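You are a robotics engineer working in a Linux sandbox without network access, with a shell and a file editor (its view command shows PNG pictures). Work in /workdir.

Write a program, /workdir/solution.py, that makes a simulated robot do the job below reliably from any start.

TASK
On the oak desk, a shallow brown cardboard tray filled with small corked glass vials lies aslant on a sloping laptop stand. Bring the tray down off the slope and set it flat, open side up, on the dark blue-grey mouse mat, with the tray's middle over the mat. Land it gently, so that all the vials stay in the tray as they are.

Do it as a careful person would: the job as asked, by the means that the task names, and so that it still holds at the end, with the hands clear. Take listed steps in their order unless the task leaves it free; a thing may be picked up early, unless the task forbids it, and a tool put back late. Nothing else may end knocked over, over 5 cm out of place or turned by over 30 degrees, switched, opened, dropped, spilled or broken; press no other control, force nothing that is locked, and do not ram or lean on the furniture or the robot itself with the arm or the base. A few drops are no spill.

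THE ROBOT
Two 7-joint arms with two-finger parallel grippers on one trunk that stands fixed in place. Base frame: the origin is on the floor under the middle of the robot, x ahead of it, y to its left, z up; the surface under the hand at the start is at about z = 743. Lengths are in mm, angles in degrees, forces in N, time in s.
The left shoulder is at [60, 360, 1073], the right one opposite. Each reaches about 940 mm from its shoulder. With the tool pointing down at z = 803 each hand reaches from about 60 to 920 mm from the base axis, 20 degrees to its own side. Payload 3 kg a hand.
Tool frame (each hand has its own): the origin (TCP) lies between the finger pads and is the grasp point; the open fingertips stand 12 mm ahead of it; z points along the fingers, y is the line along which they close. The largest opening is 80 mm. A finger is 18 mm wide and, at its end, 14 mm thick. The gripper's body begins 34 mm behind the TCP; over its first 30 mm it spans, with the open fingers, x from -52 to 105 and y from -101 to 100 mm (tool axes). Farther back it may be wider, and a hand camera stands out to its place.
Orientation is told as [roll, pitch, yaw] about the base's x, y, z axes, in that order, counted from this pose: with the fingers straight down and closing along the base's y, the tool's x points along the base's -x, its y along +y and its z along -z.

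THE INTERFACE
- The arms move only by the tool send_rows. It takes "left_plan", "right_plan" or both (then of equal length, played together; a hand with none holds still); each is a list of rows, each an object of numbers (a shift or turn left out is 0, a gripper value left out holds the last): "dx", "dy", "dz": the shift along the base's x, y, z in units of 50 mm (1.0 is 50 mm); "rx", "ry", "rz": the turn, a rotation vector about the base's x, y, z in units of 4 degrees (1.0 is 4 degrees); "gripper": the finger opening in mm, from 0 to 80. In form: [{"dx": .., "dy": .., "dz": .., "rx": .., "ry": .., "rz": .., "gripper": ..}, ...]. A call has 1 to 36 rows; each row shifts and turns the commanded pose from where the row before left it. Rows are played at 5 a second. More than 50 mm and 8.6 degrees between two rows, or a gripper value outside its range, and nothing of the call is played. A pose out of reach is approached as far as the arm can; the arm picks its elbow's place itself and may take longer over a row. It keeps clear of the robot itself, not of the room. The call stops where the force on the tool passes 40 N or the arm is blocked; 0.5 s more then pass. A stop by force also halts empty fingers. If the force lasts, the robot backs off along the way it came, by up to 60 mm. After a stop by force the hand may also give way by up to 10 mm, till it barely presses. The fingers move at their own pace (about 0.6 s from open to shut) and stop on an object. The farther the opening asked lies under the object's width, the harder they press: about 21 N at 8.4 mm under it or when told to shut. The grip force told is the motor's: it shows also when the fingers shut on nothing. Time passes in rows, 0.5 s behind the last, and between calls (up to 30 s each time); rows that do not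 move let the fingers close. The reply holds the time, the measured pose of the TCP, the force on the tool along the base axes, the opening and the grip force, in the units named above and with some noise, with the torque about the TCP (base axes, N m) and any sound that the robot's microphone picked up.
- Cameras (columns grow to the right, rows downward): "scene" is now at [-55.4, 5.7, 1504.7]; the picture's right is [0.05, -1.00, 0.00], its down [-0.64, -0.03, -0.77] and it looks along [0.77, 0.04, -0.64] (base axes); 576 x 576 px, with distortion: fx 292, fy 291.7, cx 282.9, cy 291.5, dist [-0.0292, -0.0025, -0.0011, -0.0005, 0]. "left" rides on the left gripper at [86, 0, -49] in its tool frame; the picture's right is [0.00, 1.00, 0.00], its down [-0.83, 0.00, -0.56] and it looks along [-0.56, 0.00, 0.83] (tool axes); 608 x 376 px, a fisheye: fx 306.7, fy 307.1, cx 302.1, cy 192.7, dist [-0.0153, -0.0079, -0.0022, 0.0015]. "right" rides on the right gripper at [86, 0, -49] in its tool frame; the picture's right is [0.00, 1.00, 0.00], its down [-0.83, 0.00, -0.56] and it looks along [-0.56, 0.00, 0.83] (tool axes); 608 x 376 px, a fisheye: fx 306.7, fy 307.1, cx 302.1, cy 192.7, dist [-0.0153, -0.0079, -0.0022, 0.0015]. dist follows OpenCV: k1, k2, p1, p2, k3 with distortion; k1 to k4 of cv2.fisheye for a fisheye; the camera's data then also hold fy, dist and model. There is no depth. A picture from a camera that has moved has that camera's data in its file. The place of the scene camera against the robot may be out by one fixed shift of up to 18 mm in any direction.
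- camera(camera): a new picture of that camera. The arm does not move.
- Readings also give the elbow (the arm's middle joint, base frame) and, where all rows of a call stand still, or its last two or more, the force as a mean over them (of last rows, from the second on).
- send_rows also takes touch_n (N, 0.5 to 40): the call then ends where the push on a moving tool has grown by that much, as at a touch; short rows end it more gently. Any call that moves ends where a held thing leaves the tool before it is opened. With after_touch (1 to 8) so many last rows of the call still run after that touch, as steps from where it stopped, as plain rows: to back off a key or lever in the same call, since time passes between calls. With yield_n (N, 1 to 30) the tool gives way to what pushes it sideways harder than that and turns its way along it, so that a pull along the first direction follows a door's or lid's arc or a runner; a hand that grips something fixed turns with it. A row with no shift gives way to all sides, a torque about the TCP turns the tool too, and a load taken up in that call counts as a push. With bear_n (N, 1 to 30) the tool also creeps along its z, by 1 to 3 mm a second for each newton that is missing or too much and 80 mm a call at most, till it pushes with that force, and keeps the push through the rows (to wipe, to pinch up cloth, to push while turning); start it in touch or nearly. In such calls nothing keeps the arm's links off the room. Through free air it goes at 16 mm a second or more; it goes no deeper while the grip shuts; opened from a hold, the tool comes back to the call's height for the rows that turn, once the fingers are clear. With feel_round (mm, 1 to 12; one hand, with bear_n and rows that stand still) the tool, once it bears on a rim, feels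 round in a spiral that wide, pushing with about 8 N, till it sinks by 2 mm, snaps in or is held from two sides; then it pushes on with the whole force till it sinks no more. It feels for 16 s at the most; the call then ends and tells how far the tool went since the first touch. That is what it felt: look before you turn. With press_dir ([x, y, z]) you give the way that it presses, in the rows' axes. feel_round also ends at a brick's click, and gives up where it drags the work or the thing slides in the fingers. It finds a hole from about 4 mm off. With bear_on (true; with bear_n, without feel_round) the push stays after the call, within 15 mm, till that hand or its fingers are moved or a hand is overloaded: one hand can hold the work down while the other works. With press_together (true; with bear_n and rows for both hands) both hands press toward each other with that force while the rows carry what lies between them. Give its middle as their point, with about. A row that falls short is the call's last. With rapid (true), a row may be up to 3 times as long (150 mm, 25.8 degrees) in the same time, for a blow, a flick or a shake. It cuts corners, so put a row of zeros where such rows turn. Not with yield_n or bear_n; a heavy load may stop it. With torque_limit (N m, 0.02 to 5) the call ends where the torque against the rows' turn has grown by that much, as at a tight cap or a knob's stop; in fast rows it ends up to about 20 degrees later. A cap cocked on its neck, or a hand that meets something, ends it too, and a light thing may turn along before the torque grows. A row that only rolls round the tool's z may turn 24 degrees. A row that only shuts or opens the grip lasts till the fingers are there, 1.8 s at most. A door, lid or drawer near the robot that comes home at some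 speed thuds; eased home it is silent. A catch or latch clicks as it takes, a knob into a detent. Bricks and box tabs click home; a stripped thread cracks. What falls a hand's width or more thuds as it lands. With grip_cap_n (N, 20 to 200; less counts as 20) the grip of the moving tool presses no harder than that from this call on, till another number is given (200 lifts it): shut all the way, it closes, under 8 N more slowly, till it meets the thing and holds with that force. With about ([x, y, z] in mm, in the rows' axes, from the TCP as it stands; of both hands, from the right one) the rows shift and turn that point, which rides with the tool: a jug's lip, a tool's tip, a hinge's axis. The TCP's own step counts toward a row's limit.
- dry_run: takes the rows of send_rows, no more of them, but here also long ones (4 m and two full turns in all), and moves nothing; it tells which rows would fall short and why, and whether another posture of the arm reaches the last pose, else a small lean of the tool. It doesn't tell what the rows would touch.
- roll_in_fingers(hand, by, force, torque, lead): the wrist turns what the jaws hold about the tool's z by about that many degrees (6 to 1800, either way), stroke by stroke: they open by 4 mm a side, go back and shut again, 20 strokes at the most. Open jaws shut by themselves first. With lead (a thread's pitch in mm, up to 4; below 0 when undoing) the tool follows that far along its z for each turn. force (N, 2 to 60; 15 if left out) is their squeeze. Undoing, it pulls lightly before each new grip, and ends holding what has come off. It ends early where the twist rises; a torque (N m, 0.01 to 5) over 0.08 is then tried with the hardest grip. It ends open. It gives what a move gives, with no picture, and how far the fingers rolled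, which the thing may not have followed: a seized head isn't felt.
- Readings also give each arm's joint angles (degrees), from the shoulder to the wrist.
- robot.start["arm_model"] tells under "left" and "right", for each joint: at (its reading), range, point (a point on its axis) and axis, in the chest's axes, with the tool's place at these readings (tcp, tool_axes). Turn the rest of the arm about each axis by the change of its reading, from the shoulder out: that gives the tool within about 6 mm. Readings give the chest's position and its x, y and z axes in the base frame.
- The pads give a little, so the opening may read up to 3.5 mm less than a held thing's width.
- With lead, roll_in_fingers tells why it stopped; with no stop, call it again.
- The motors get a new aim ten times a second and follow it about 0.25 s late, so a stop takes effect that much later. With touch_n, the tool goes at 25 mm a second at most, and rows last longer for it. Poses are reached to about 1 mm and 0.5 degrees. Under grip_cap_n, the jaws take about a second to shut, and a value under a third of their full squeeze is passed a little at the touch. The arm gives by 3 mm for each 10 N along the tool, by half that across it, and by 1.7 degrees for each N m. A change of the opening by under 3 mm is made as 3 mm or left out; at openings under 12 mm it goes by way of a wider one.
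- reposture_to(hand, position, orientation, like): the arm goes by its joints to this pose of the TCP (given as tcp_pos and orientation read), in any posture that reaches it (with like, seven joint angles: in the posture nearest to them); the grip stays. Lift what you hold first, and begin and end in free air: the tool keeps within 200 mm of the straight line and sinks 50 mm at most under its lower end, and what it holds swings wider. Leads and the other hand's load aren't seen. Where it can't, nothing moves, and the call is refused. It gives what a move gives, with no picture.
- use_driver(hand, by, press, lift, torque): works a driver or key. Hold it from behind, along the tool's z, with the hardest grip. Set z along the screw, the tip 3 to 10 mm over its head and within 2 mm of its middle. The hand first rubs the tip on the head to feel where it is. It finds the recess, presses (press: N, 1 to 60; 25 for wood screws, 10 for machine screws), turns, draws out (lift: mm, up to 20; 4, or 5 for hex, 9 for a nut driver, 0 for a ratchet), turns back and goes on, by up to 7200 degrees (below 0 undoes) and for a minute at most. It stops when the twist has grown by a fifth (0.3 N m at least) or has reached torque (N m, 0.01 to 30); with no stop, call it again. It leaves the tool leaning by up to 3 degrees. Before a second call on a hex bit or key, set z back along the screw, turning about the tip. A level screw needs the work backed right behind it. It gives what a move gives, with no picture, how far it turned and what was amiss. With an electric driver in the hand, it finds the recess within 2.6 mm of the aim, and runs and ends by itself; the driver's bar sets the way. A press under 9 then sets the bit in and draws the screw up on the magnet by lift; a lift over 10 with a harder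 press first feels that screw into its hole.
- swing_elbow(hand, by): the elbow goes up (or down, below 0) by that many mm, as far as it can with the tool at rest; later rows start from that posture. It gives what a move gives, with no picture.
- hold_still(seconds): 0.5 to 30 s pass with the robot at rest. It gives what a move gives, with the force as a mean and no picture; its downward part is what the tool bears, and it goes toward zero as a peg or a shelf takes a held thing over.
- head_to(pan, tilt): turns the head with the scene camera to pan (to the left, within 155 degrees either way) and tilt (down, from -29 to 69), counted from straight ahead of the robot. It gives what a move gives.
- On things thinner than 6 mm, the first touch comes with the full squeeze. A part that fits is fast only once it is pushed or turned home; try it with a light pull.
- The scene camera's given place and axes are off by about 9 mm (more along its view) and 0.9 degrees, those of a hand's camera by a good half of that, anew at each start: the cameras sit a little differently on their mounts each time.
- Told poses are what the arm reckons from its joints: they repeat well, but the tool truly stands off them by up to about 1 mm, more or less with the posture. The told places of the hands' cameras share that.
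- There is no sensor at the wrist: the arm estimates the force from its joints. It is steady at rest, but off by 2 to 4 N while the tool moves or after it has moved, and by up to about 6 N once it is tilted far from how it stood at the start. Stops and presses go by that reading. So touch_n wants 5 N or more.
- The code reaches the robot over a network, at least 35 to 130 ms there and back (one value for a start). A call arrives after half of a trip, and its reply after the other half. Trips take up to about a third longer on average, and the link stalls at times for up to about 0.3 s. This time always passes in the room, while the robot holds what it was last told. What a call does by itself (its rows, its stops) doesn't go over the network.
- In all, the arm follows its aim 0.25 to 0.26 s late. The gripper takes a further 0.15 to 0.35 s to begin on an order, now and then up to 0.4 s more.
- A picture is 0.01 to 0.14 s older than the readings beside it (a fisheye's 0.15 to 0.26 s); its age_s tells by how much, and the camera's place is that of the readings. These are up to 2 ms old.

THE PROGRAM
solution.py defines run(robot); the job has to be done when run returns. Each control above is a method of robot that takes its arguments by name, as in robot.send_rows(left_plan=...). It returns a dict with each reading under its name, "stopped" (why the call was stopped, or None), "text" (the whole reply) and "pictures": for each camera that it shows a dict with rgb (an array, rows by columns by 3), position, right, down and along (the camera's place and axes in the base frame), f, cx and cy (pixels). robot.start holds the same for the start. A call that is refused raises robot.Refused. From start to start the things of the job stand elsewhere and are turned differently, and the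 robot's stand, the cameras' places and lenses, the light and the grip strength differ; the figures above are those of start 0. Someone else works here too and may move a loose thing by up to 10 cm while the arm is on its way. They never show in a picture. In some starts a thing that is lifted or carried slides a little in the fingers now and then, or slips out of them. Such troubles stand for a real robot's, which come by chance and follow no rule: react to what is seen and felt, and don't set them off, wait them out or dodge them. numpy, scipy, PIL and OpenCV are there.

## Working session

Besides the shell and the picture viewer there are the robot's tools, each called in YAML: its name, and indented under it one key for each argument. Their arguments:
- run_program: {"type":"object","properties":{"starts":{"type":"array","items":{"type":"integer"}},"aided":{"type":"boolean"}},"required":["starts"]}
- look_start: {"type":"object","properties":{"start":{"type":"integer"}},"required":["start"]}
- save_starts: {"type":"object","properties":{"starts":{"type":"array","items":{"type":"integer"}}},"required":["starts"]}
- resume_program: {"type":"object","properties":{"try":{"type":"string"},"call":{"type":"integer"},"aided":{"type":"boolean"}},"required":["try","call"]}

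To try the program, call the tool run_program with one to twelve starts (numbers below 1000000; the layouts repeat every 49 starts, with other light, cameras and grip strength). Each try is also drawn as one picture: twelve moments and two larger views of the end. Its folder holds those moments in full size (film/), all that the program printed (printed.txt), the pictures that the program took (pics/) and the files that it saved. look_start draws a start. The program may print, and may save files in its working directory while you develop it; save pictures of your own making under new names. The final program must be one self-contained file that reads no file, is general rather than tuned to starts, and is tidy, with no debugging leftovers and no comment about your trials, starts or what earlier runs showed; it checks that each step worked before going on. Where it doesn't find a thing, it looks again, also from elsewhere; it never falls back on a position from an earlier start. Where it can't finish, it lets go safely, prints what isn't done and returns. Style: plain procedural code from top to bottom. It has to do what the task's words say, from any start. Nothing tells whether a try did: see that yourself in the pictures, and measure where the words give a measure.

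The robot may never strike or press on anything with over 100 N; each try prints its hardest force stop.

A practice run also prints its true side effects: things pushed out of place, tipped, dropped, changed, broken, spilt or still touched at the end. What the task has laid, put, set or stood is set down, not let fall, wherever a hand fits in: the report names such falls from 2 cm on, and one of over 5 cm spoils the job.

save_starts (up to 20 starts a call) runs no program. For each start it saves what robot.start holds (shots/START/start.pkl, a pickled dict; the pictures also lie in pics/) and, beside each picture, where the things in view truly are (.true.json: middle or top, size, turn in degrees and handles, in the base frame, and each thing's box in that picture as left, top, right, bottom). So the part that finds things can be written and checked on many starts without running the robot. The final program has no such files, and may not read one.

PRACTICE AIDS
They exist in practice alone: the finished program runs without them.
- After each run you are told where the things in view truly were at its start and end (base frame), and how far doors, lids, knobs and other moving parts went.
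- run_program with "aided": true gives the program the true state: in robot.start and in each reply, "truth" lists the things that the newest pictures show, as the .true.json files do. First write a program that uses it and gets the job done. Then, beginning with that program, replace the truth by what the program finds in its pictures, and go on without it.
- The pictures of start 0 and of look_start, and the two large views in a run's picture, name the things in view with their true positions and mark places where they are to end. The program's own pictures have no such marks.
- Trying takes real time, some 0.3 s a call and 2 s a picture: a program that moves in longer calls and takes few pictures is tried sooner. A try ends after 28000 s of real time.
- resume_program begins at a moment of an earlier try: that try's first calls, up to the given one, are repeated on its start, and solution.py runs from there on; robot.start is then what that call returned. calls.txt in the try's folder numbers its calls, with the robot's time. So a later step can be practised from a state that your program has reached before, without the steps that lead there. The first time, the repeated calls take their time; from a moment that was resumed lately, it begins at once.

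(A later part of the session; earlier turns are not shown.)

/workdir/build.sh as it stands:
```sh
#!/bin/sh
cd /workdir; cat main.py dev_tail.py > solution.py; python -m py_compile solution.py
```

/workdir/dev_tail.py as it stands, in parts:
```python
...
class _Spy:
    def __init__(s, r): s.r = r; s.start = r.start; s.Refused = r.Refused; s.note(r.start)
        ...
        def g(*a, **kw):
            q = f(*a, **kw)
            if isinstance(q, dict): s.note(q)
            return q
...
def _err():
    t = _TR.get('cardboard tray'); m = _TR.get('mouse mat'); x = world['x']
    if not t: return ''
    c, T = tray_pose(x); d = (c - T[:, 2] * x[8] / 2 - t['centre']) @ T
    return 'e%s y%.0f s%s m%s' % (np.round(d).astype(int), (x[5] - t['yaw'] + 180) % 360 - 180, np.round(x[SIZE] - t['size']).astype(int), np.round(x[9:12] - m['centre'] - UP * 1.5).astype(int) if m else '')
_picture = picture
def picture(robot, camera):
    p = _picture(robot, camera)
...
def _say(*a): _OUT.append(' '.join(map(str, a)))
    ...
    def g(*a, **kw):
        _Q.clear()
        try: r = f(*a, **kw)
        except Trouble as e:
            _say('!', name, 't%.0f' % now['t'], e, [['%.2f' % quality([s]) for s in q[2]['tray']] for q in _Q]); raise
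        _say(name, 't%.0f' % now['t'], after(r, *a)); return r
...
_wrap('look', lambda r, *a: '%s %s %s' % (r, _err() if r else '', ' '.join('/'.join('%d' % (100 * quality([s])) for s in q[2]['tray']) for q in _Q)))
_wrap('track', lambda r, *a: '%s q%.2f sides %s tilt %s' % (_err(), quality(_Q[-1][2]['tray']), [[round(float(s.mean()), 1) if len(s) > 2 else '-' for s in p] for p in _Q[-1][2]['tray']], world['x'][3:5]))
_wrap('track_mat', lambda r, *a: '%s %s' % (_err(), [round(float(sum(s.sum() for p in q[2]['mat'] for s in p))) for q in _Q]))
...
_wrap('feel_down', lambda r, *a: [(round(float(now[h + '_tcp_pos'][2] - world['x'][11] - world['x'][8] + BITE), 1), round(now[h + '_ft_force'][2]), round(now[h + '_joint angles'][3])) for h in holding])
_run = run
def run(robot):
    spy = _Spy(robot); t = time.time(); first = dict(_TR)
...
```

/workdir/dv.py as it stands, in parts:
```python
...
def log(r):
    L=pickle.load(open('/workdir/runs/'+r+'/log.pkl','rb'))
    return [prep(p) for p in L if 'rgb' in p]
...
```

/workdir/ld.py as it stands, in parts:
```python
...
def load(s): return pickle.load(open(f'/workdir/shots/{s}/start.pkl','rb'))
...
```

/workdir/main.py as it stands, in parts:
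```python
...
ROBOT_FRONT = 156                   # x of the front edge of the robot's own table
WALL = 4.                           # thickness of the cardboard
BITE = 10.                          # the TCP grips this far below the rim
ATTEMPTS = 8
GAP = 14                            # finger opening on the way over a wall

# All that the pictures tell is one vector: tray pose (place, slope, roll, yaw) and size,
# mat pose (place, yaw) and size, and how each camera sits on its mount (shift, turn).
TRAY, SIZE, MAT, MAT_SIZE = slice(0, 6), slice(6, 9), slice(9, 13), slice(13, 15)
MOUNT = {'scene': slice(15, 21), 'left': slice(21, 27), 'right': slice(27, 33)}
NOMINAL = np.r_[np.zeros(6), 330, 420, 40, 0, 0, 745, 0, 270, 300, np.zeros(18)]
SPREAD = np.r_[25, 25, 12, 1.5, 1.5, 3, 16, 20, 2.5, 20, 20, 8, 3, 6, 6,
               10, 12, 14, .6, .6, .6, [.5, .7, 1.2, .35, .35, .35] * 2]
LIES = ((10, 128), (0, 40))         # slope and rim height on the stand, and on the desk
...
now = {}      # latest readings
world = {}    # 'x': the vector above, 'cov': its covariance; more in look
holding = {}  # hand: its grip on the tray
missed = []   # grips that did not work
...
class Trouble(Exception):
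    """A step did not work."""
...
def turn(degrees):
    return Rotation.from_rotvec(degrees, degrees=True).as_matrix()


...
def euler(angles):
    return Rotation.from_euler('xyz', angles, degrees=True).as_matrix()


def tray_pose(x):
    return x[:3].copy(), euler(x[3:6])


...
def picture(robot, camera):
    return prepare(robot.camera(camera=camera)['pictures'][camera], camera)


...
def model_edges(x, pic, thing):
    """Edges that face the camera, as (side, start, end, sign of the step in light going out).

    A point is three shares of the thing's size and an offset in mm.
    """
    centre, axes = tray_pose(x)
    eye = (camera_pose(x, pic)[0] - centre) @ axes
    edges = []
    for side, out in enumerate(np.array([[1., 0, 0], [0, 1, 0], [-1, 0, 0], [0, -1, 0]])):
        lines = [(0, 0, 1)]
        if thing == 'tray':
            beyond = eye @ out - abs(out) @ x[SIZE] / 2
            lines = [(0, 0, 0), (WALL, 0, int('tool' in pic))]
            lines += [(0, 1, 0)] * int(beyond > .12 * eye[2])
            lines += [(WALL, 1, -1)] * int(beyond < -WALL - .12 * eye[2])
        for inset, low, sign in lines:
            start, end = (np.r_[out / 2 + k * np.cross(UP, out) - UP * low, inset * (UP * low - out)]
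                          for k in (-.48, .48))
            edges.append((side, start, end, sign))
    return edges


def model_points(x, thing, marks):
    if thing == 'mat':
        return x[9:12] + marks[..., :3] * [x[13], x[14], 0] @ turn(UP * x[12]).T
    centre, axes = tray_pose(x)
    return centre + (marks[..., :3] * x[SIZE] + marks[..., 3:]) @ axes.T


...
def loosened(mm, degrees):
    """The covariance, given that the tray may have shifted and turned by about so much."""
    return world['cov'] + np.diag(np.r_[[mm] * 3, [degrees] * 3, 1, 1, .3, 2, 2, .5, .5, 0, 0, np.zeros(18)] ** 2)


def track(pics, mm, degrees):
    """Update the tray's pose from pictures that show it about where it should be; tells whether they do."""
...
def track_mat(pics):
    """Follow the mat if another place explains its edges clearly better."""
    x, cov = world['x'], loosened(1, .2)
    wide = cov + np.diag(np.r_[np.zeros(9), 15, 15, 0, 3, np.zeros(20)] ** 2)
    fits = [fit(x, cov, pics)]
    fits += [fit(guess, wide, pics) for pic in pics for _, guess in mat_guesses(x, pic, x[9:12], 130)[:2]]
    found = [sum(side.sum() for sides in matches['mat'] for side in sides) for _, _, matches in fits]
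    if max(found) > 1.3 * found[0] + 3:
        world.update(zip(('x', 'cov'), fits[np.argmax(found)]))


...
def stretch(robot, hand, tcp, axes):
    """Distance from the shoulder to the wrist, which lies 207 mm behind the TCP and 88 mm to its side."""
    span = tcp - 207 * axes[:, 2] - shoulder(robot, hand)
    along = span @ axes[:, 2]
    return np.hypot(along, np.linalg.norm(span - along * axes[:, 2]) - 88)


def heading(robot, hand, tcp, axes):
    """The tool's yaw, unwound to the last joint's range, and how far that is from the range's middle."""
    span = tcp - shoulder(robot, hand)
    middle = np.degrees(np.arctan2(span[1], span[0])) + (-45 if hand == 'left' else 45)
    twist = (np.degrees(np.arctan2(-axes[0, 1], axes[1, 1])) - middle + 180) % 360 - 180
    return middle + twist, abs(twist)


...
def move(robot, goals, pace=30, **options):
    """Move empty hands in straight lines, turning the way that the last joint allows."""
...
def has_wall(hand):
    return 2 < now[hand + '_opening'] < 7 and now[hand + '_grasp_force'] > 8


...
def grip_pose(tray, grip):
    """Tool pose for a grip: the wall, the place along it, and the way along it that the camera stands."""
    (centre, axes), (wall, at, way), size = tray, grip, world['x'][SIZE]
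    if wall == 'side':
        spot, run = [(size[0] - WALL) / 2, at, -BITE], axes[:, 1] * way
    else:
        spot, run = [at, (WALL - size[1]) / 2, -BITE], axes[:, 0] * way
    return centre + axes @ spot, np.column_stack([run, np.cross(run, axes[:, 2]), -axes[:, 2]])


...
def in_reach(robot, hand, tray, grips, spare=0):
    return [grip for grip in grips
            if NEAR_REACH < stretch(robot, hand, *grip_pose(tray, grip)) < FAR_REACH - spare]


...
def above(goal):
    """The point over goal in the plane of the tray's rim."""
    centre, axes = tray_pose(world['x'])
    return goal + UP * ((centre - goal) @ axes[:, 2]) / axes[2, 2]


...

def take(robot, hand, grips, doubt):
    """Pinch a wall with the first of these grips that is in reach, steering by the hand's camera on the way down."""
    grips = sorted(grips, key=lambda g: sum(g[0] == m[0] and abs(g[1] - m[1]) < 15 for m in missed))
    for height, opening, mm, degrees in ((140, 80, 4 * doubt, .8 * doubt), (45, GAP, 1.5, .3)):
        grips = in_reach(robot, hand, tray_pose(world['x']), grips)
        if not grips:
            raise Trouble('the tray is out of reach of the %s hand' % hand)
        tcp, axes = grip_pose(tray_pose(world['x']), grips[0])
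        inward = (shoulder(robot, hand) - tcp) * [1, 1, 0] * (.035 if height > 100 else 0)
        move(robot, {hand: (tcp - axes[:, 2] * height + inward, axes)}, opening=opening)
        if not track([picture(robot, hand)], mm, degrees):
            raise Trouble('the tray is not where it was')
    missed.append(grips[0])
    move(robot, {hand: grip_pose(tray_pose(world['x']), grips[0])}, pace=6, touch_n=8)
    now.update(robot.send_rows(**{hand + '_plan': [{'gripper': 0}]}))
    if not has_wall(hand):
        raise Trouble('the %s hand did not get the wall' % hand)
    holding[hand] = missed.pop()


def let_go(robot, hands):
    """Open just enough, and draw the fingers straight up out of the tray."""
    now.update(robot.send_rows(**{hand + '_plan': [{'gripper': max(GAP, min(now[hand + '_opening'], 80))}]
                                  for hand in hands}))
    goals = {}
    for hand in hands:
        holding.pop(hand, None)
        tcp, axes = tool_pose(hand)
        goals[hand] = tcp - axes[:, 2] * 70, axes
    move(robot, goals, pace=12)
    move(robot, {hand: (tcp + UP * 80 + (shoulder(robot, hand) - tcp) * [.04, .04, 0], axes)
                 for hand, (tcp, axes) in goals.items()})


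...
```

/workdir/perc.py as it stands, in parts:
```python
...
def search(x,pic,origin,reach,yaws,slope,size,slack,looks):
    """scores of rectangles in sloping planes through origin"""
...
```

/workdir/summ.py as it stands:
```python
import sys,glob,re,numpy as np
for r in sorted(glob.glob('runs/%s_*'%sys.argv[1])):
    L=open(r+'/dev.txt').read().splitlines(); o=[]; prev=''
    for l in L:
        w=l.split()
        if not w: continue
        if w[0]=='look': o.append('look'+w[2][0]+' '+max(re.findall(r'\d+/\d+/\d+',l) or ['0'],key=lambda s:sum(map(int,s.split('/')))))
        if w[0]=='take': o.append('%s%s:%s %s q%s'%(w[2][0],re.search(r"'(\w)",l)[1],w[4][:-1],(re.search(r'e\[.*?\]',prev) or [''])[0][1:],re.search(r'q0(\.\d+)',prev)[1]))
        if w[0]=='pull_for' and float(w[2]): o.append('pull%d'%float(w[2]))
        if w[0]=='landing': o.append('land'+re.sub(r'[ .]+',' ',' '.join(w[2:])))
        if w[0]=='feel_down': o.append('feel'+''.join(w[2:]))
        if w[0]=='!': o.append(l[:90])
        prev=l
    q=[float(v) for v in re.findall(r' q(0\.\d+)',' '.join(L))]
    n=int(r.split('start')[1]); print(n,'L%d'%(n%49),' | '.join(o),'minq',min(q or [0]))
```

View /tmp/a.png

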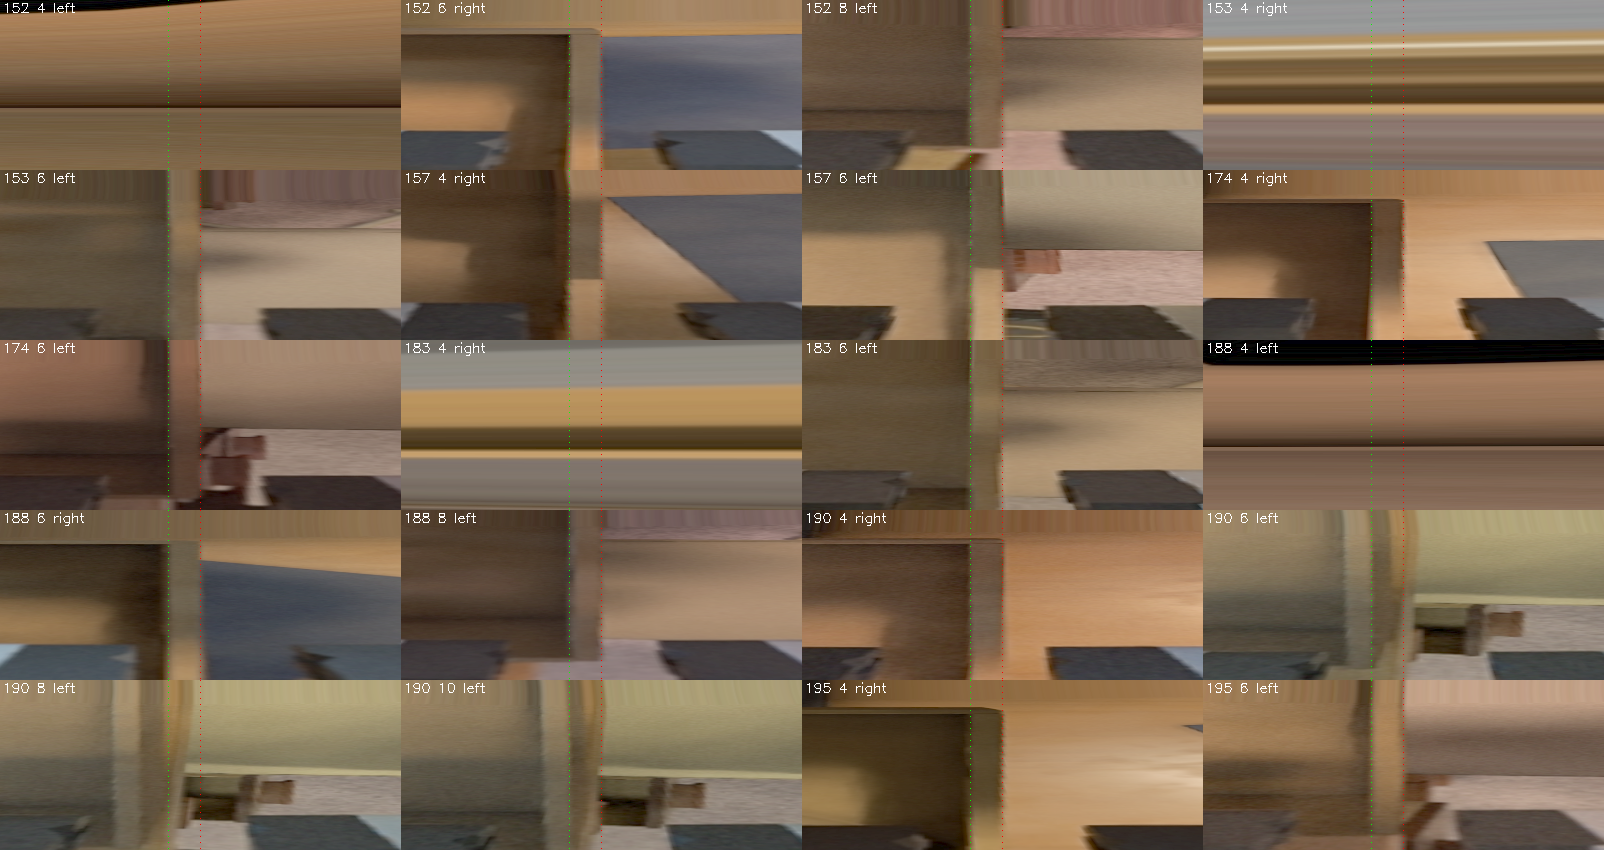

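```bash
cd /workdir && cp main.py exp/main_012.py && python - <<'E'
s=open('main.py').read()
def rep(a,b,n=1):
    global s
    assert s.count(a)==n,(a,s.count(a)); s=s.replace(a,b)
rep("WALL = 4.                           # thickness of the cardboard\n","")
rep("GAP = 14                            # finger opening on the way over a wall\n",
    "GAP = {'side': 14, 'low': 22}       # finger opening on the way over a wall; vials lie nearer the side\n")
rep("# mat pose (place, yaw) and size, and how each camera sits on its mount (shift, turn).\n",
    "# mat pose (place, yaw) and size, how each camera sits on its mount (shift, turn), and the walls' thickness.\n")
rep("TRAY, SIZE, MAT, MAT_SIZE = slice(0, 6), slice(6, 9), slice(9, 13), slice(13, 15)","TRAY, SIZE, MAT_SIZE, WALL = slice(0, 6), slice(6, 9), slice(13, 15), 33")
rep("270, 300, np.zeros(18)]","270, 300, np.zeros(18), 4]")
rep("[.5, .7, 1.2, .35, .35, .35] * 2]","[.5, .7, 1.2, .35, .35, .35] * 2, .3]")
rep("A point is three shares of the thing's size and an offset in mm.","A point is three shares of the thing's size and an offset in wall thicknesses.")
rep("(WALL, 0, int('tool' in pic))]","(1, 0, int('tool' in pic))]")
rep("[(WALL, 1, -1)] * int(beyond < -WALL - .12 * eye[2])","[(1, 1, -1)] * int(beyond < -x[WALL] - .12 * eye[2])")
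rep("x[SIZE] + marks[..., 3:]) @ axes.T","x[SIZE] + marks[..., 3:] * x[WALL]) @ axes.T")
rep("2, 2, .5, .5, 0, 0, np.zeros(18)] ** 2)","2, 2, .5, .5, np.zeros(20), .15] ** 2)")
rep("15, 15, 0, 3, np.zeros(20)]","15, 15, 0, 3, np.zeros(21)]")
rep("(wall, at, way), size = tray, grip, world['x'][SIZE]","(wall, at, way), half = tray, grip, (world['x'][SIZE] - world['x'][WALL]) / 2")
rep("[(size[0] - WALL) / 2, at, -BITE]","[half[0], at, -BITE]")
rep("[at, (WALL - size[1]) / 2, -BITE]","[at, -half[1], -BITE]")
a=s.index("def take(robot"); b=s.index("def let_go")
s=s[:a]+'''def take(robot, hand, grips, doubt):
    """Pinch a wall with the first of these grips that is in reach, after a look from beside it and one from above."""
    grips = sorted(grips, key=lambda g: sum(g[0] == m[0] and abs(g[1] - m[1]) < 15 for m in missed))
    pics, cov = [], world['cov']
    for height, aside, opening in ((140, 75, 80), (45, 0, GAP[grips[0][0]])):
        grips = in_reach(robot, hand, tray_pose(world['x']), grips)
        if not grips:
            raise Trouble('the tray is out of reach of the %s hand' % hand)
        tcp, axes = grip_pose(tray_pose(world['x']), grips[0])
        spots = [tcp + axes @ [0, y, -height] for y in (aside, -aside)]
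        spot = min(spots, key=lambda spot: abs(stretch(robot, hand, spot, axes) - 400))
        move(robot, {hand: (spot, axes)}, opening=opening)
        pics.append(picture(robot, hand))
        world['cov'] = cov
        if not track(pics, 4 * doubt, .8 * doubt):
            raise Trouble('the tray is not where it was')
    missed.append(grips[0])
    move(robot, {hand: grip_pose(tray_pose(world['x']), grips[0])}, pace=6, touch_n=8)
    now.update(robot.send_rows(**{hand + '_plan': [{'gripper': 0}]}))
    if not has_wall(hand):
        raise Trouble('the %s hand did not get the wall' % hand)
    holding[hand] = missed.pop()


'''+s[b:]
rep("max(GAP, min(now[hand + '_opening'], 80))","max(GAP['side'], min(now[hand + '_opening'], 80))")
open('main.py','w').write(s)

d=open('dev_tail.py').read()
d=d.replace("_picture = picture\n",'''def _true(tr):
    t = [t for t in tr if t['name'] == 'cardboard tray']
    if not t: return None
    t = t[0]; V = np.array([v['centre'] for v in tr if v['name'] == 'corked vial' and v['tilt'] < 45])
    T = euler([10.2 if t['tilt'] > 5 else 0, 0, t['yaw']])
    if len(V) > 8:
        n = np.linalg.svd(V - V.mean(0))[2][2]; n *= np.sign(n[2]); a = np.cross(T[:, 2], n); T = turn(np.degrees(a)) @ T
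    return t['centre'] + T[:, 2] * t['size'][2] / 2, T, np.array(t['size'])
def _griperr(x, tcp, tr):
    if not _true(tr): return ''
    c, T = tray_pose(x); q = (tcp - c) @ T; c0, T0, s0 = _true(tr); side = x[6] / 2 - q[0] < q[1] + x[7] / 2
    p = (c + T @ ([(x[6] - x[WALL]) / 2, q[1], 0] if side else [q[0], (x[WALL] - x[7]) / 2, 0]) - c0) @ T0
    return np.array([p[0] - s0[0] / 2 + 2 if side else -p[1] - s0[1] / 2 + 2, p[2]])
_picture = picture
''')
d=d.replace("'%s q%.2f sides %s tilt %s' % (_err(),","'%s g%s w%.2f q%.2f sides %s tilt %s' % (_err(), _griperr(world['x'], a[0][-1]['tool'][0], _TR.get('all') or []), world['x'][WALL],")
open('dev_tail.py','w').write(d)
m=open('summ.py').read()
m=m.replace("re.search(r'e\\[.*?\\]',prev)","re.search(r'g\\[.*?\\]',prev)")
open('summ.py','w').write(m)
v=open('dv.py').read().replace("x[MAT]=","x[9:13]=")
open('dv.py','w').write(v)
E
grep -n "MAT\]" main.py; ./build.sh
```

```text
(no output)
```

run_program:
  starts: [190,188,148,151,155,160,162,163]
  aided: true

```text
start 190: the program ran to its end; ended at 92 s after 42 calls; force stops 0; side effects: none; picture: runs/013_start190/film.png
truly, at the start (base frame, mm): cardboard tray middle [714.0, 278.0, 861.0], turned -129.0 degrees; mouse mat middle [412.0, -15.0, 753.0], turned 74.0 degrees; corked vial middle [640.0, 350.0, 838.0], turned -154.0 degrees; corked vial middle [613.0, 311.0, 839.0], turned -150.0 degrees; corked vial middle [684.0, 273.0, 865.0], turned -129.0 degrees; corked vial middle [712.0, 308.0, 865.0], turned -129.0 degrees; corked vial middle [600.0, 250.0, 856.0], turned -131.0 degrees; corked vial middle [661.0, 379.0, 837.0], turned -138.0 degrees; corked vial middle [655.0, 239.0, 865.0], turned -130.0 degrees;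 corked vial middle [739.0, 344.0, 864.0], turned -130.0 degrees; corked vial middle [731.0, 257.0, 873.0], turned -129.0 degrees; corked vial middle [627.0, 204.0, 865.0], turned -129.0 degrees; corked vial middle [694.0, 420.0, 837.0], turned -151.0 degrees; corked vial middle [703.0, 223.0, 873.0], turned -129.0 degrees; corked vial middle [758.0, 293.0, 873.0], turned -131.0 degrees; desk lamp shade middle [767.0, -308.0, 1065.0], turned to -0.0 degrees (shut -10.0, open 45.0)
truly, at the end (base frame, mm): cardboard tray middle [427.0, -17.0, 774.0], turned -139.0 degrees; mouse mat middle [412.0, -15.0, 753.0], turned 74.0 degrees; desk lamp upper arm middle [720.0, -397.0, 1121.0], turned to -0.0 degrees (shut -30.0, open 40.0)
truly, parts that move: desk lamp shade turns from -10 (shut) to 45 (open) degrees: -0 at the start, -0 to -0 on the way, -0 at the end; desk lamp upper arm turns from -30 (shut) to 40 (open) degrees: -0 at the start, -0 to -0 on the way, -0 at the end
The tray lies flat on the mouse mat.

start 188: the program ran to its end; ended at 119 s after 60 calls; force stops 0; side effects: none; picture: runs/013_start188/film.png
truly, at the start (base frame, mm): cardboard tray middle [906.0, 405.0, 849.0], turned -135.0 degrees; mouse mat middle [684.0, 135.0, 740.0], turned -78.0 degrees; desk lamp upper arm middle [848.0, -266.0, 1108.0], turned to -0.0 degrees (shut -30.0, open 40.0); desk lamp lower arm middle [849.0, -265.0, 923.0], turned to -0.0 degrees (shut -30.0, open 20.0); desk lamp shade middle [903.0, -183.0, 1052.0], turned to -0.0 degrees (shut -10.0, open 45.0); corked vial middle [765.0, 410.0, 825.0], turned -139.0 degrees; corked vial middle [807.0, 337.0, 852.0], turned -135.0 degrees
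truly, at the end (base frame, mm): cardboard tray middle [684.0, 134.0, 762.0], turned -133.0 degrees; mouse mat middle [684.0, 135.0, 740.0], turned -78.0 degrees
truly, parts that move: desk lamp upper arm turns from -30 (shut) to 40 (open) degrees: -0 at the start, -0 to -0 on the way, -0 at the end; desk lamp lower arm turns from -30 (shut) to 20 (open) degrees: -0 at the start, -0 to -0 on the way, -0 at the end; desk lamp shade turns from -10 (shut) to 45 (open) degrees: -0 at the start, -0 to -0 on the way, -0 at the end
The tray lies flat on the mouse mat.

start 148: the program ran to its end; ended at 96 s after 46 calls; force stops 0; side effects: none; picture: runs/013_start148/film.png
truly, at the start (base frame, mm): cardboard tray middle [732.0, 203.0, 859.0], turned -134.0 degrees; mouse mat middle [505.0, -47.0, 749.0], turned 15.0 degrees; corked vial middle [599.0, 213.0, 835.0], turned -159.0 degrees; corked vial middle [613.0, 251.0, 832.0], turned -140.0 degrees; corked vial middle [657.0, 276.0, 834.0], turned -139.0 degrees; corked vial middle [636.0, 133.0, 860.0], turned -134.0 degrees; corked vial middle [668.0, 167.0, 860.0], turned -134.0 degrees; corked vial middle [701.0, 200.0, 860.0], turned -134.0 degrees; corked vial middle [690.0, 309.0, 835.0], turned -139.0 degrees; corked vial middle [683.0, 114.0, 869.0], turned -134.0 degrees; desk lamp shade middle [735.0, -385.0, 1062.0], turned to -0.0 degrees (shut -10.0, open 45.0); corked vial middle [734.0, 234.0, 860.0], turned -134.0 degrees; corked vial middle [715.0, 147.0, 869.0], turned -134.0 degrees; corked vial middle [748.0, 181.0, 869.0], turned -134.0 degrees; corked vial middle [724.0, 341.0, 835.0], turned -139.0 degrees; corked vial middle [767.0, 267.0, 860.0], turned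 -134.0 degrees
truly, at the end (base frame, mm): cardboard tray middle [501.0, -54.0, 771.0], turned -134.0 degrees; mouse mat middle [505.0, -47.0, 749.0], turned 15.0 degrees; desk lamp upper arm middle [681.0, -469.0, 1118.0], turned to -0.0 degrees (shut -30.0, open 40.0)
truly, parts that move: desk lamp shade turns from -10 (shut) to 45 (open) degrees: -0 at the start, -0 to -0 on the way, -0 at the end; desk lamp upper arm turns from -30 (shut) to 40 (open) degrees: -0 at the start, -0 to -0 on the way, -0 at the end
The tray lies flat on the mouse mat.

start 151: the program ran to its end; ended at 115 s after 56 calls; force stops 0; side effects: none; picture: runs/013_start151/film.png
truly, at the start (base frame, mm): cardboard tray middle [814.0, 194.0, 858.0], turned -141.0 degrees; mouse mat middle [499.0, -35.0, 749.0], turned 171.0 degrees; corked vial middle [703.0, 191.0, 852.0], turned -140.0 degrees; corked vial middle [724.0, 237.0, 848.0], turned -136.0 degrees; corked vial middle [720.0, 144.0, 861.0], turned -140.0 degrees; corked vial middle [742.0, 203.0, 844.0], turned -162.0 degrees; corked vial middle [767.0, 244.0, 852.0], turned -140.0 degrees; desk lamp shade middle [751.0, -391.0, 1062.0], turned to -0.0 degrees (shut -10.0, open 45.0); corked vial middle [785.0, 196.0, 861.0], turned -141.0 degrees; corked vial middle [800.0, 270.0, 852.0], turned -140.0 degrees; corked vial middle [763.0, 117.0, 869.0], turned -141.0 degrees; corked vial middle [817.0, 223.0, 861.0], turned -141.0 degrees; corked vial middle [795.0, 144.0, 869.0], turned -141.0 degrees; corked vial middle [832.0, 297.0, 852.0], turned -141.0 degrees; corked vial middle [798.0, 118.0, 873.0], turned -147.0 degrees; corked vial middle [828.0, 170.0, 869.0], turned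 -141.0 degrees
truly, at the end (base frame, mm): cardboard tray middle [498.0, -36.0, 771.0], turned -140.0 degrees; mouse mat middle [499.0, -35.0, 749.0], turned 171.0 degrees; desk lamp upper arm middle [688.0, -469.0, 1118.0], turned to -0.0 degrees (shut -30.0, open 40.0)
truly, parts that move: desk lamp shade turns from -10 (shut) to 45 (open) degrees: -0 at the start, -0 to -0 on the way, -0 at the end; desk lamp upper arm turns from -30 (shut) to 40 (open) degrees: -0 at the start, -0 to -0 on the way, -0 at the end
The tray lies flat on the mouse mat.

start 155: the program ran to its end; ended at 115 s after 58 calls; force stops 0; side effects: none; picture: runs/013_start155/film.png
truly, at the start (base frame, mm): cardboard tray middle [766.0, 302.0, 861.0], turned -132.0 degrees; mouse mat middle [519.0, -20.0, 751.0], turned 163.0 degrees; corked vial middle [621.0, 300.0, 835.0], turned -138.0 degrees; corked vial middle [652.0, 337.0, 835.0], turned -138.0 degrees; corked vial middle [670.0, 225.0, 864.0], turned -132.0 degrees; corked vial middle [683.0, 363.0, 836.0], turned -127.0 degrees; corked vial middle [702.0, 261.0, 864.0], turned -132.0 degrees; corked vial middle [735.0, 297.0, 864.0], turned -132.0 degrees; corked vial middle [718.0, 208.0, 873.0], turned -132.0 degrees; corked vial middle [724.0, 409.0, 836.0], turned -147.0 degrees; corked vial middle [750.0, 244.0, 873.0], turned -132.0 degrees; corked vial middle [767.0, 333.0, 864.0], turned -132.0 degrees; corked vial middle [737.0, 165.0, 880.0], turned -129.0 degrees; corked vial middle [783.0, 280.0, 873.0], turned -132.0 degrees; corked vial middle [750.0, 444.0, 835.0], turned -136.0 degrees; corked vial middle [771.0, 205.0, 880.0], turned -123.0 degrees
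truly, at the end (base frame, mm): cardboard tray middle [518.0, -20.0, 773.0], turned -131.0 degrees; mouse mat middle [519.0, -20.0, 751.0], turned 163.0 degrees; desk lamp upper arm middle [745.0, -372.0, 1119.0], turned to -0.0 degrees (shut -30.0, open 40.0)
truly, parts that move: desk lamp upper arm turns from -30 (shut) to 40 (open) degrees: -0 at the start, -0 to -0 on the way, -0 at the end
Trouble: the left hand fell short
The tray lies flat on the mouse mat.

start 160: the program ran to its end; ended at 98 s after 45 calls; force stops 0; side effects: none; picture: runs/013_start160/film.png
truly, at the start (base frame, mm): cardboard tray middle [774.0, 175.0, 854.0], turned -141.0 degrees; mouse mat middle [512.0, -121.0, 745.0], turned 53.0 degrees; corked vial middle [634.0, 208.0, 829.0], turned -145.0 degrees; corked vial middle [648.0, 153.0, 838.0], turned -136.0 degrees; corked vial middle [681.0, 181.0, 838.0], turned -135.0 degrees; corked vial middle [669.0, 235.0, 829.0], turned -146.0 degrees; corked vial middle [740.0, 183.0, 857.0], turned -143.0 degrees; corked vial middle [706.0, 259.0, 830.0], turned -145.0 degrees; corked vial middle [720.0, 98.0, 867.0], turned -141.0 degrees; corked vial middle [754.0, 125.0, 867.0], turned -141.0 degrees; corked vial middle [776.0, 206.0, 858.0], turned -140.0 degrees; corked vial middle [726.0, 58.0, 873.0], turned -132.0 degrees; corked vial middle [739.0, 286.0, 830.0], turned -145.0 degrees; corked vial middle [758.0, 95.0, 872.0], turned -138.0 degrees; corked vial middle [787.0, 152.0, 867.0], turned -141.0 degrees; corked vial middle [780.0, 248.0, 840.0], turned -115.0 degrees
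truly, at the end (base frame, mm): cardboard tray middle [512.0, -122.0, 767.0], turned -141.0 degrees; mouse mat middle [512.0, -121.0, 745.0], turned 53.0 degrees; desk lamp upper arm middle [644.0, -486.0, 1114.0], turned to -0.0 degrees (shut -30.0, open 40.0); desk lamp shade middle [708.0, -409.0, 1058.0], turned to -0.0 degrees (shut -10.0, open 45.0)
truly, parts that move: desk lamp upper arm turns from -30 (shut) to 40 (open) degrees: -0 at the start, -0 to -0 on the way, -0 at the end; desk lamp shade turns from -10 (shut) to 45 (open) degrees: -0 at the start, -0 to -0 on the way, -0 at the end
The tray lies flat on the mouse mat.

start 162: the program ran to its end; ended at 121 s after 62 calls; force stops 0; side effects: none; picture: runs/013_start162/film.png
truly, at the start (base frame, mm): cardboard tray middle [874.0, 374.0, 857.0], turned -136.0 degrees; mouse mat middle [637.0, 144.0, 748.0], turned -117.0 degrees; corked vial middle [756.0, 365.0, 851.0], turned -138.0 degrees; corked vial middle [787.0, 395.0, 851.0], turned -138.0 degrees; corked vial middle [781.0, 314.0, 861.0], turned -136.0 degrees; corked vial middle [818.0, 426.0, 851.0], turned -138.0 degrees; corked vial middle [812.0, 344.0, 861.0], turned -136.0 degrees; desk lamp shade middle [862.0, -214.0, 1061.0], turned to -0.0 degrees (shut -10.0, open 45.0); corked vial middle [849.0, 456.0, 851.0], turned -138.0 degrees; desk lamp lower arm middle [808.0, -295.0, 931.0], turned to -0.0 degrees (shut -30.0, open 20.0); corked vial middle [843.0, 374.0, 861.0], turned -135.0 degrees; corked vial middle [828.0, 290.0, 870.0], turned -136.0 degrees; desk lamp switch middle [790.0, -233.0, 784.0], turned to -0.0 degrees (shut 0.0, open 50.0); corked vial middle [874.0, 405.0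, 861.0], turned -135.0 degrees
truly, at the end (base frame, mm): cardboard tray middle [638.0, 144.0, 770.0], turned -135.0 degrees; mouse mat middle [637.0, 144.0, 748.0], turned -117.0 degrees
truly, parts that move: desk lamp shade turns from -10 (shut) to 45 (open) degrees: -0 at the start, -0 to -0 on the way, -0 at the end; desk lamp lower arm turns from -30 (shut) to 20 (open) degrees: -0 at the start, -0 to -0 on the way, -0 at the end; desk lamp switch turns from 0 (shut) to 50 (open) degrees: -0 at the start, -0 to -0 on the way, -0 at the end
The tray lies flat on the mouse mat.

start 163: the program ran to its end; ended at 100 s after 50 calls; force stops 0; side effects: none; picture: runs/013_start163/film.png
truly, at the start (base frame, mm): cardboard tray middle [759.0, 242.0, 858.0], turned -134.0 degrees; mouse mat middle [474.0, -32.0, 750.0], turned -147.0 degrees; corked vial middle [637.0, 222.0, 850.0], turned -133.0 degrees; corked vial middle [668.0, 256.0, 850.0], turned -134.0 degrees; corked vial middle [701.0, 289.0, 850.0], turned -134.0 degrees; corked vial middle [695.0, 205.0, 860.0], turned -134.0 degrees; corked vial middle [663.0, 171.0, 860.0], turned -134.0 degrees; corked vial middle [733.0, 323.0, 850.0], turned -134.0 degrees; corked vial middle [727.0, 239.0, 860.0], turned -134.0 degrees; corked vial middle [759.0, 273.0, 860.0], turned -134.0 degrees; corked vial middle [765.0, 357.0, 850.0], turned -134.0 degrees; corked vial middle [712.0, 150.0, 869.0], turned -134.0 degrees; corked vial middle [744.0, 184.0, 869.0], turned -134.0 degrees; corked vial middle [791.0, 306.0, 860.0], turned -134.0 degrees; corked vial middle [776.0, 218.0, 869.0], turned -134.0 degrees; corked vial middle [808.0, 251.0, 869.0], turned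 -134.0 degrees
truly, at the end (base frame, mm): cardboard tray middle [475.0, -29.0, 771.0], turned -134.0 degrees; desk lamp upper arm middle [715.0, -431.0, 1118.0], turned to -0.0 degrees (shut -30.0, open 40.0)
truly, parts that move: desk lamp upper arm turns from -30 (shut) to 40 (open) degrees: -0 at the start, -0 to -0 on the way, -0 at the end
The tray lies flat on the mouse mat.
```

```bash
cd /workdir && python summ.py 013; cut -c1-170 runs/013_start155/dev.txt
```

```text
148 L1 lookT 70/66/60 | rs:121 [-1.1  0.4] q.65 | ll:-123 [0.8 1.2] q.73 | land[10 -0 ] spin 0 | feel[(1.3,6,150),(2.3,12,149)] minq 0.61
151 L4 lookT 75/67/71 | ls:-64 [ 1. -0.] q.73 | pull19 | rs:120 [-1.   1.8] q.72 | ll:-103 [-0.2  0.7] q.77 | land[0 0 ] spin 0 | feel[(1.7,8,151),(0.4,10,149)] minq 0.63
155 L8 lookT 82/70/67 | ls:-64 [-0.5  1.3] q.70 | pull32 | rs:120 [-2.1  1.8] q.64 | ll:-127 [ 0.2 -1.3] q.76 | land[0 0 ] spin 0 | feel[(1.6,7,145),(0.8,10,150)] minq 0.6
160 L13 lookT 73/66/68 | rs:121 [-0.   0.4] q.74 | ll:-107 [0.4 1.3] q.75 | land[0 0 ] spin 0 | feel[(1.1,9,152),(3.0,8,139)] minq 0.63
162 L15 lookT 77/62/59 | ls:-54 [0.7 0.6] q.73 | pull180 | rs:130 [-1.9  0.3] q.66 | ll:-109 [ 0.7 -1.3] q.79 | land[0 0 ] spin 0 | feel[(1.2,8,106),(-0.2,7,135)] minq 0.6
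163 L16 lookT 76/77/67 | rs:135 [-0.9  0.8] q.79 | ll:-120 [-1.8  0.6] q.81 | land[0 0 ] spin 0 | feel[(0.5,11,151),(0.6,5,158)] minq 0.67
188 L41 lookT 70/64/59 | ls:-64 [0.1 0.8] q.73 | pull212 | rs:120 [-1.1  2.3] q.69 | ll:-124 [ 1.  -0.6] q.65 | land[0 0 ] spin 0 | feel[(0.7,6,99),(1.4,5,120)] minq 0.61
190 L43 lookT 74/72/72 | rs:117 [0.3 0. ] q.70 | ll:-114 [ 0.9 -1.1] q.72 | land[-10 10 ] spin -10 | feel[(0.9,4,162),(0.6,14,162)] minq 0.7
look t28 True e[-3  1  0] y0 s[0 2 0] m[ 3 -3 -5] 82/70/67 47/29/22 59/31/22 65/43/31
track t34 e[-1  0  1] y0 s[-1  2  0] m[ 2 -2 -2] g[-0.6  0.8] w4.24 q0.74 sides [[0.8, 0.8, '-', '-']] tilt [10.6  0. ]
track t36 e[-1 -1  2] y1 s[-1  2  0] m[ 1 -1 -1] g[-0.5  1.3] w4.39 q0.70 sides [[0.8, 0.8, '-', '-'], [0.6, '-', '-', '-']] tilt [10.4  0.2]
take t41 left ['side', -64, -1] o4.2/40 F[ 1.8 -1.1  1. ]
pull_for t41 32.0
track t51 e[-1 -1  0] y-1 s[0 2 0] m[ 0  0 -1] g[0.  0.3] w4.27 q0.60 sides [[0.6, 0.7, 0.5, 0.4]] tilt [10.3 -0.8]
track t53 e[ 0 -1 -1] y0 s[0 0 0] m[-1  0 -1] g[-2.1  1.8] w4.00 q0.64 sides [[0.6, 0.8, 0.5, 0.4], [0.7, 0.7, '-', '-']] tilt [10. -1.]
take t57 right ['side', 120, 1] o4.2/40 F[-1.9 -0.2  0.2]
pull_for t61 0.0
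track t66 e[-2  0  0] y-1 s[0 0 0] m[ 0  0 -1] g[-0.5 -1.9] w3.94 q0.71 sides [['-', '-', 0.7, 0.8]] tilt [10.4 -0.9]
track t68 e[-1  0 -1] y-0 s[0 0 0] m[ 0  0 -1] g[ 0.2 -1.3] w3.63 q0.76 sides [['-', '-', 0.7, 0.9], ['-', '-', 0.7, 0.9]] tilt [10.  -0.1]
take t73 left ['low', -127, 1] o3.5/40 F[ 1.5 -1.1  1.2]
track_mat t73 e[-1  0 -1] y-0 s[0 0 0] m[ 0  0 -1] [18, 18, 13, 17, 13]
landing t76 [0. 0.] spin 0
track t85 e[0 0 0] y-0 s[-1 -1  0] m[ 0  0 -1] g[-1.4 -1.3] w3.14 q0.70 sides [[0.5, 0.8, '-', '-'], ['-', '-', '-', 0.8]] tilt [10.1 -0.6]
track_mat t85 e[0 0 0] y-0 s[-1 -1  0] m[ 0  0 -1] [2, 2, 1, 1, 1]
feel_down t104 [(1.6, 7, 145), (0.8, 10, 150)]
track t115 e[ 2  1 -2] y-0 s[0 0 0] m[ 0  0 -1] g[ 2.8 -7.8] w3.25 q0.75 sides [['-', '-', 0.8, 1.0], [0.7, 0.6, 0.8, '-']] tilt [-0.5  1.7]
track_mat t115 e[ 2  1 -2] y-0 s[0 0 0] m[ 0  0 -1] [0, 0, 0, 0, 0]
```

```bash
cd /workdir && cat runs/013_start155/calls.txt | sed 's/ s send_rows//' | tr '\n' ';'; echo; cat runs/013_start151/calls.txt | sed 's/ s send_rows//'| tr '\n' ';'; python - <<'E'
import sys; sys.path.insert(0,'/workdir')
from dv import *
for r in ('013_start155','013_start151'):
    L=log(r); st=pickle.load(open('runs/'+r+'/log.pkl','rb'))[-1]['start']
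    class R: start=st
    for p in L:
        if 'tool' in p: print(p['camera'],p['t'],p['tool'][0],'%.0f'%stretch(R,p['camera'],*p['tool']),np.array(heading(R,p['camera'],*p['tool'])))
E
```

```text
1 4.1;2 5.1 s head_to;3 5.2 s camera;4 13.6;5 13.6 s camera;6 17.4;7 22.7;8 22.7 s camera;9 27.9;10 34.2;11 34.3 s camera;12 36.3;13 36.3 s camera;14 39.7;15 40.8;16 42.2;17 43.9;18 50.7;19 50.7 s camera;20 52.9;21 53.0 s camera;22 56.4;23 57.3;24 58.2;25 60.4;26 61.3;27 66.3;28 66.3 s camera;29 68.5;30 68.5 s camera;31 71.7;32 72.9;33 72.9 s camera;34 73.0 s camera;35 76.5;36 84.8;37 84.8 s camera;38 84.8 s camera;39 84.9 s camera;40 90.8;41 92.0;42 93.2;43 94.4;44 95.5;45 96.6;46 97.8;47 98.9;48 100.1;49 101.2;50 102.4;51 103.5;52 105.0;53 107.1;54 108.7;55 108.7 s camera;56 108.8 s camera;57 115.1;58 115.5 s camera;
1 4.2;2 5.3 s head_to;3 5.3 s camera;4 13.7;5 13.7 s camera;6 17.7;7 22.9;8 23.0 s camera;9 28.0;10 34.7;11 34.8 s camera;12 36.8;13 36.9 s camera;14 40.2;15 41.4;16 42.8;17 44.2;18 50.6;19 50.6 s camera;20 52.9;21 53.0 s camera;22 56.4;23 57.5;24 58.7;25 60.9;26 62.5;27 67.5;28 67.6 s camera;29 69.8;30 69.8 s camera;31 73.1;32 74.3;33 74.3 s camera;34 74.4 s camera;35 77.8;36 85.8;37 85.9 s camera;38 85.9 s camera;39 86.0 s camera;40 92.0;41 93.3;42 94.5;43 95.6;44 96.8;45 98.0;46 99.2;47 100.4;48 101.6;49 102.8;50 105.0;51 107.2;52 108.8;53 108.9 s camera;54 109.0 s camera;55 115.0;56 115.3 s camera;left 13.6 [ 698.7  309.9 1140.1] 607 [-4.4 45.1]
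right 22.7 [ 598.8  114.1 1169.4] 620 [41.  45.3]
left 34.2 [533.1 175.8 996.2] 401 [-41.5  24.8]
left 36.3 [595.  221.4 905.7] 433 [-41.5  18. ]
right 50.7 [ 645.6   32.3 1036.8] 629 [138.5  59.7]
right 52.9 [709.4  78.  941.9] 694 [138.4  59.4]
left 66.3 [609.2 571.3 961. ] 496 [48.5 72.4]
left 68.5 [675.8 511.1 880.2] 528 [49.  80.2]
right 72.9 [714.9  71.4 896.9] 691 [138.6  60.3]
right 84.8 [ 491.4 -230.7  924.2] 352 [138.5  76.8]
left 84.8 [457.7 202.7 863.8] 309 [ 48.6 115.2]
left 108.7 [438.3 211.6 935.2] 324 [ 48.6 115. ]
right 108.7 [ 475.8 -236.1  936. ] 352 [138.8  77.2]
left 13.7 [ 690.   199.9 1139.6] 615 [-14.2  45.1]
right 22.9 [ 639.5   58.  1156. ] 641 [35.8 45. ]
left 34.7 [583.1 119.  992.1] 468 [-50.7  19. ]
left 36.8 [650.7 153.8 900.9] 508 [-50.4  13.9]
right 50.6 [ 682.2  -34.5 1032.9] 629 [129.   56.4]
right 52.9 [754.1   2.3 936.2] 697 [130.   57.4]
left 67.5 [692.4 477.7 960.7] 550 [39.2 73.6]
left 69.8 [749.  406.8 875.6] 585 [39.7 80.8]
right 74.3 [755.2  -2.3 893.6] 690 [129.5  57.3]
right 85.8 [ 456.9 -221.8  910.1] 328 [129.1  64.9]
left 85.8 [453.9 178.8 849.2] 315 [ 39.9 109.6]
left 108.8 [435.3 188.5 931. ] 326 [ 39.9 109.4]
right 108.8 [ 440.5 -229.1  932.4] 319 [129.3  65.3]
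```

```bash
cd /workdir && sed -i 's/np.zeros(20), .15\] \*\* 2)/np.zeros(20), .3] ** 2)/' main.py && python - <<'E'
d=open('dev_tail.py').read()
d=d.replace("_run = run\n",'''def _init(s, msg):
    Exception.__init__(s, msg)
    _say('!!', 't%.0f' % now['t'], msg[:60], [f.name for f in traceback.extract_stack()[-7:-1] if f.name != 'g'], repr(now.get('text'))[:900])
Trouble.__init__ = _init
_run = run
''')
open('dev_tail.py','w').write(d)
m=open('summ.py').read()
m=m.replace("if w[0]=='!': o.append(l[:90])","if w[0]=='!!': o.append(l[:150])")
open('summ.py','w').write(m)
E
./build.sh
```

```text
(no output)
```

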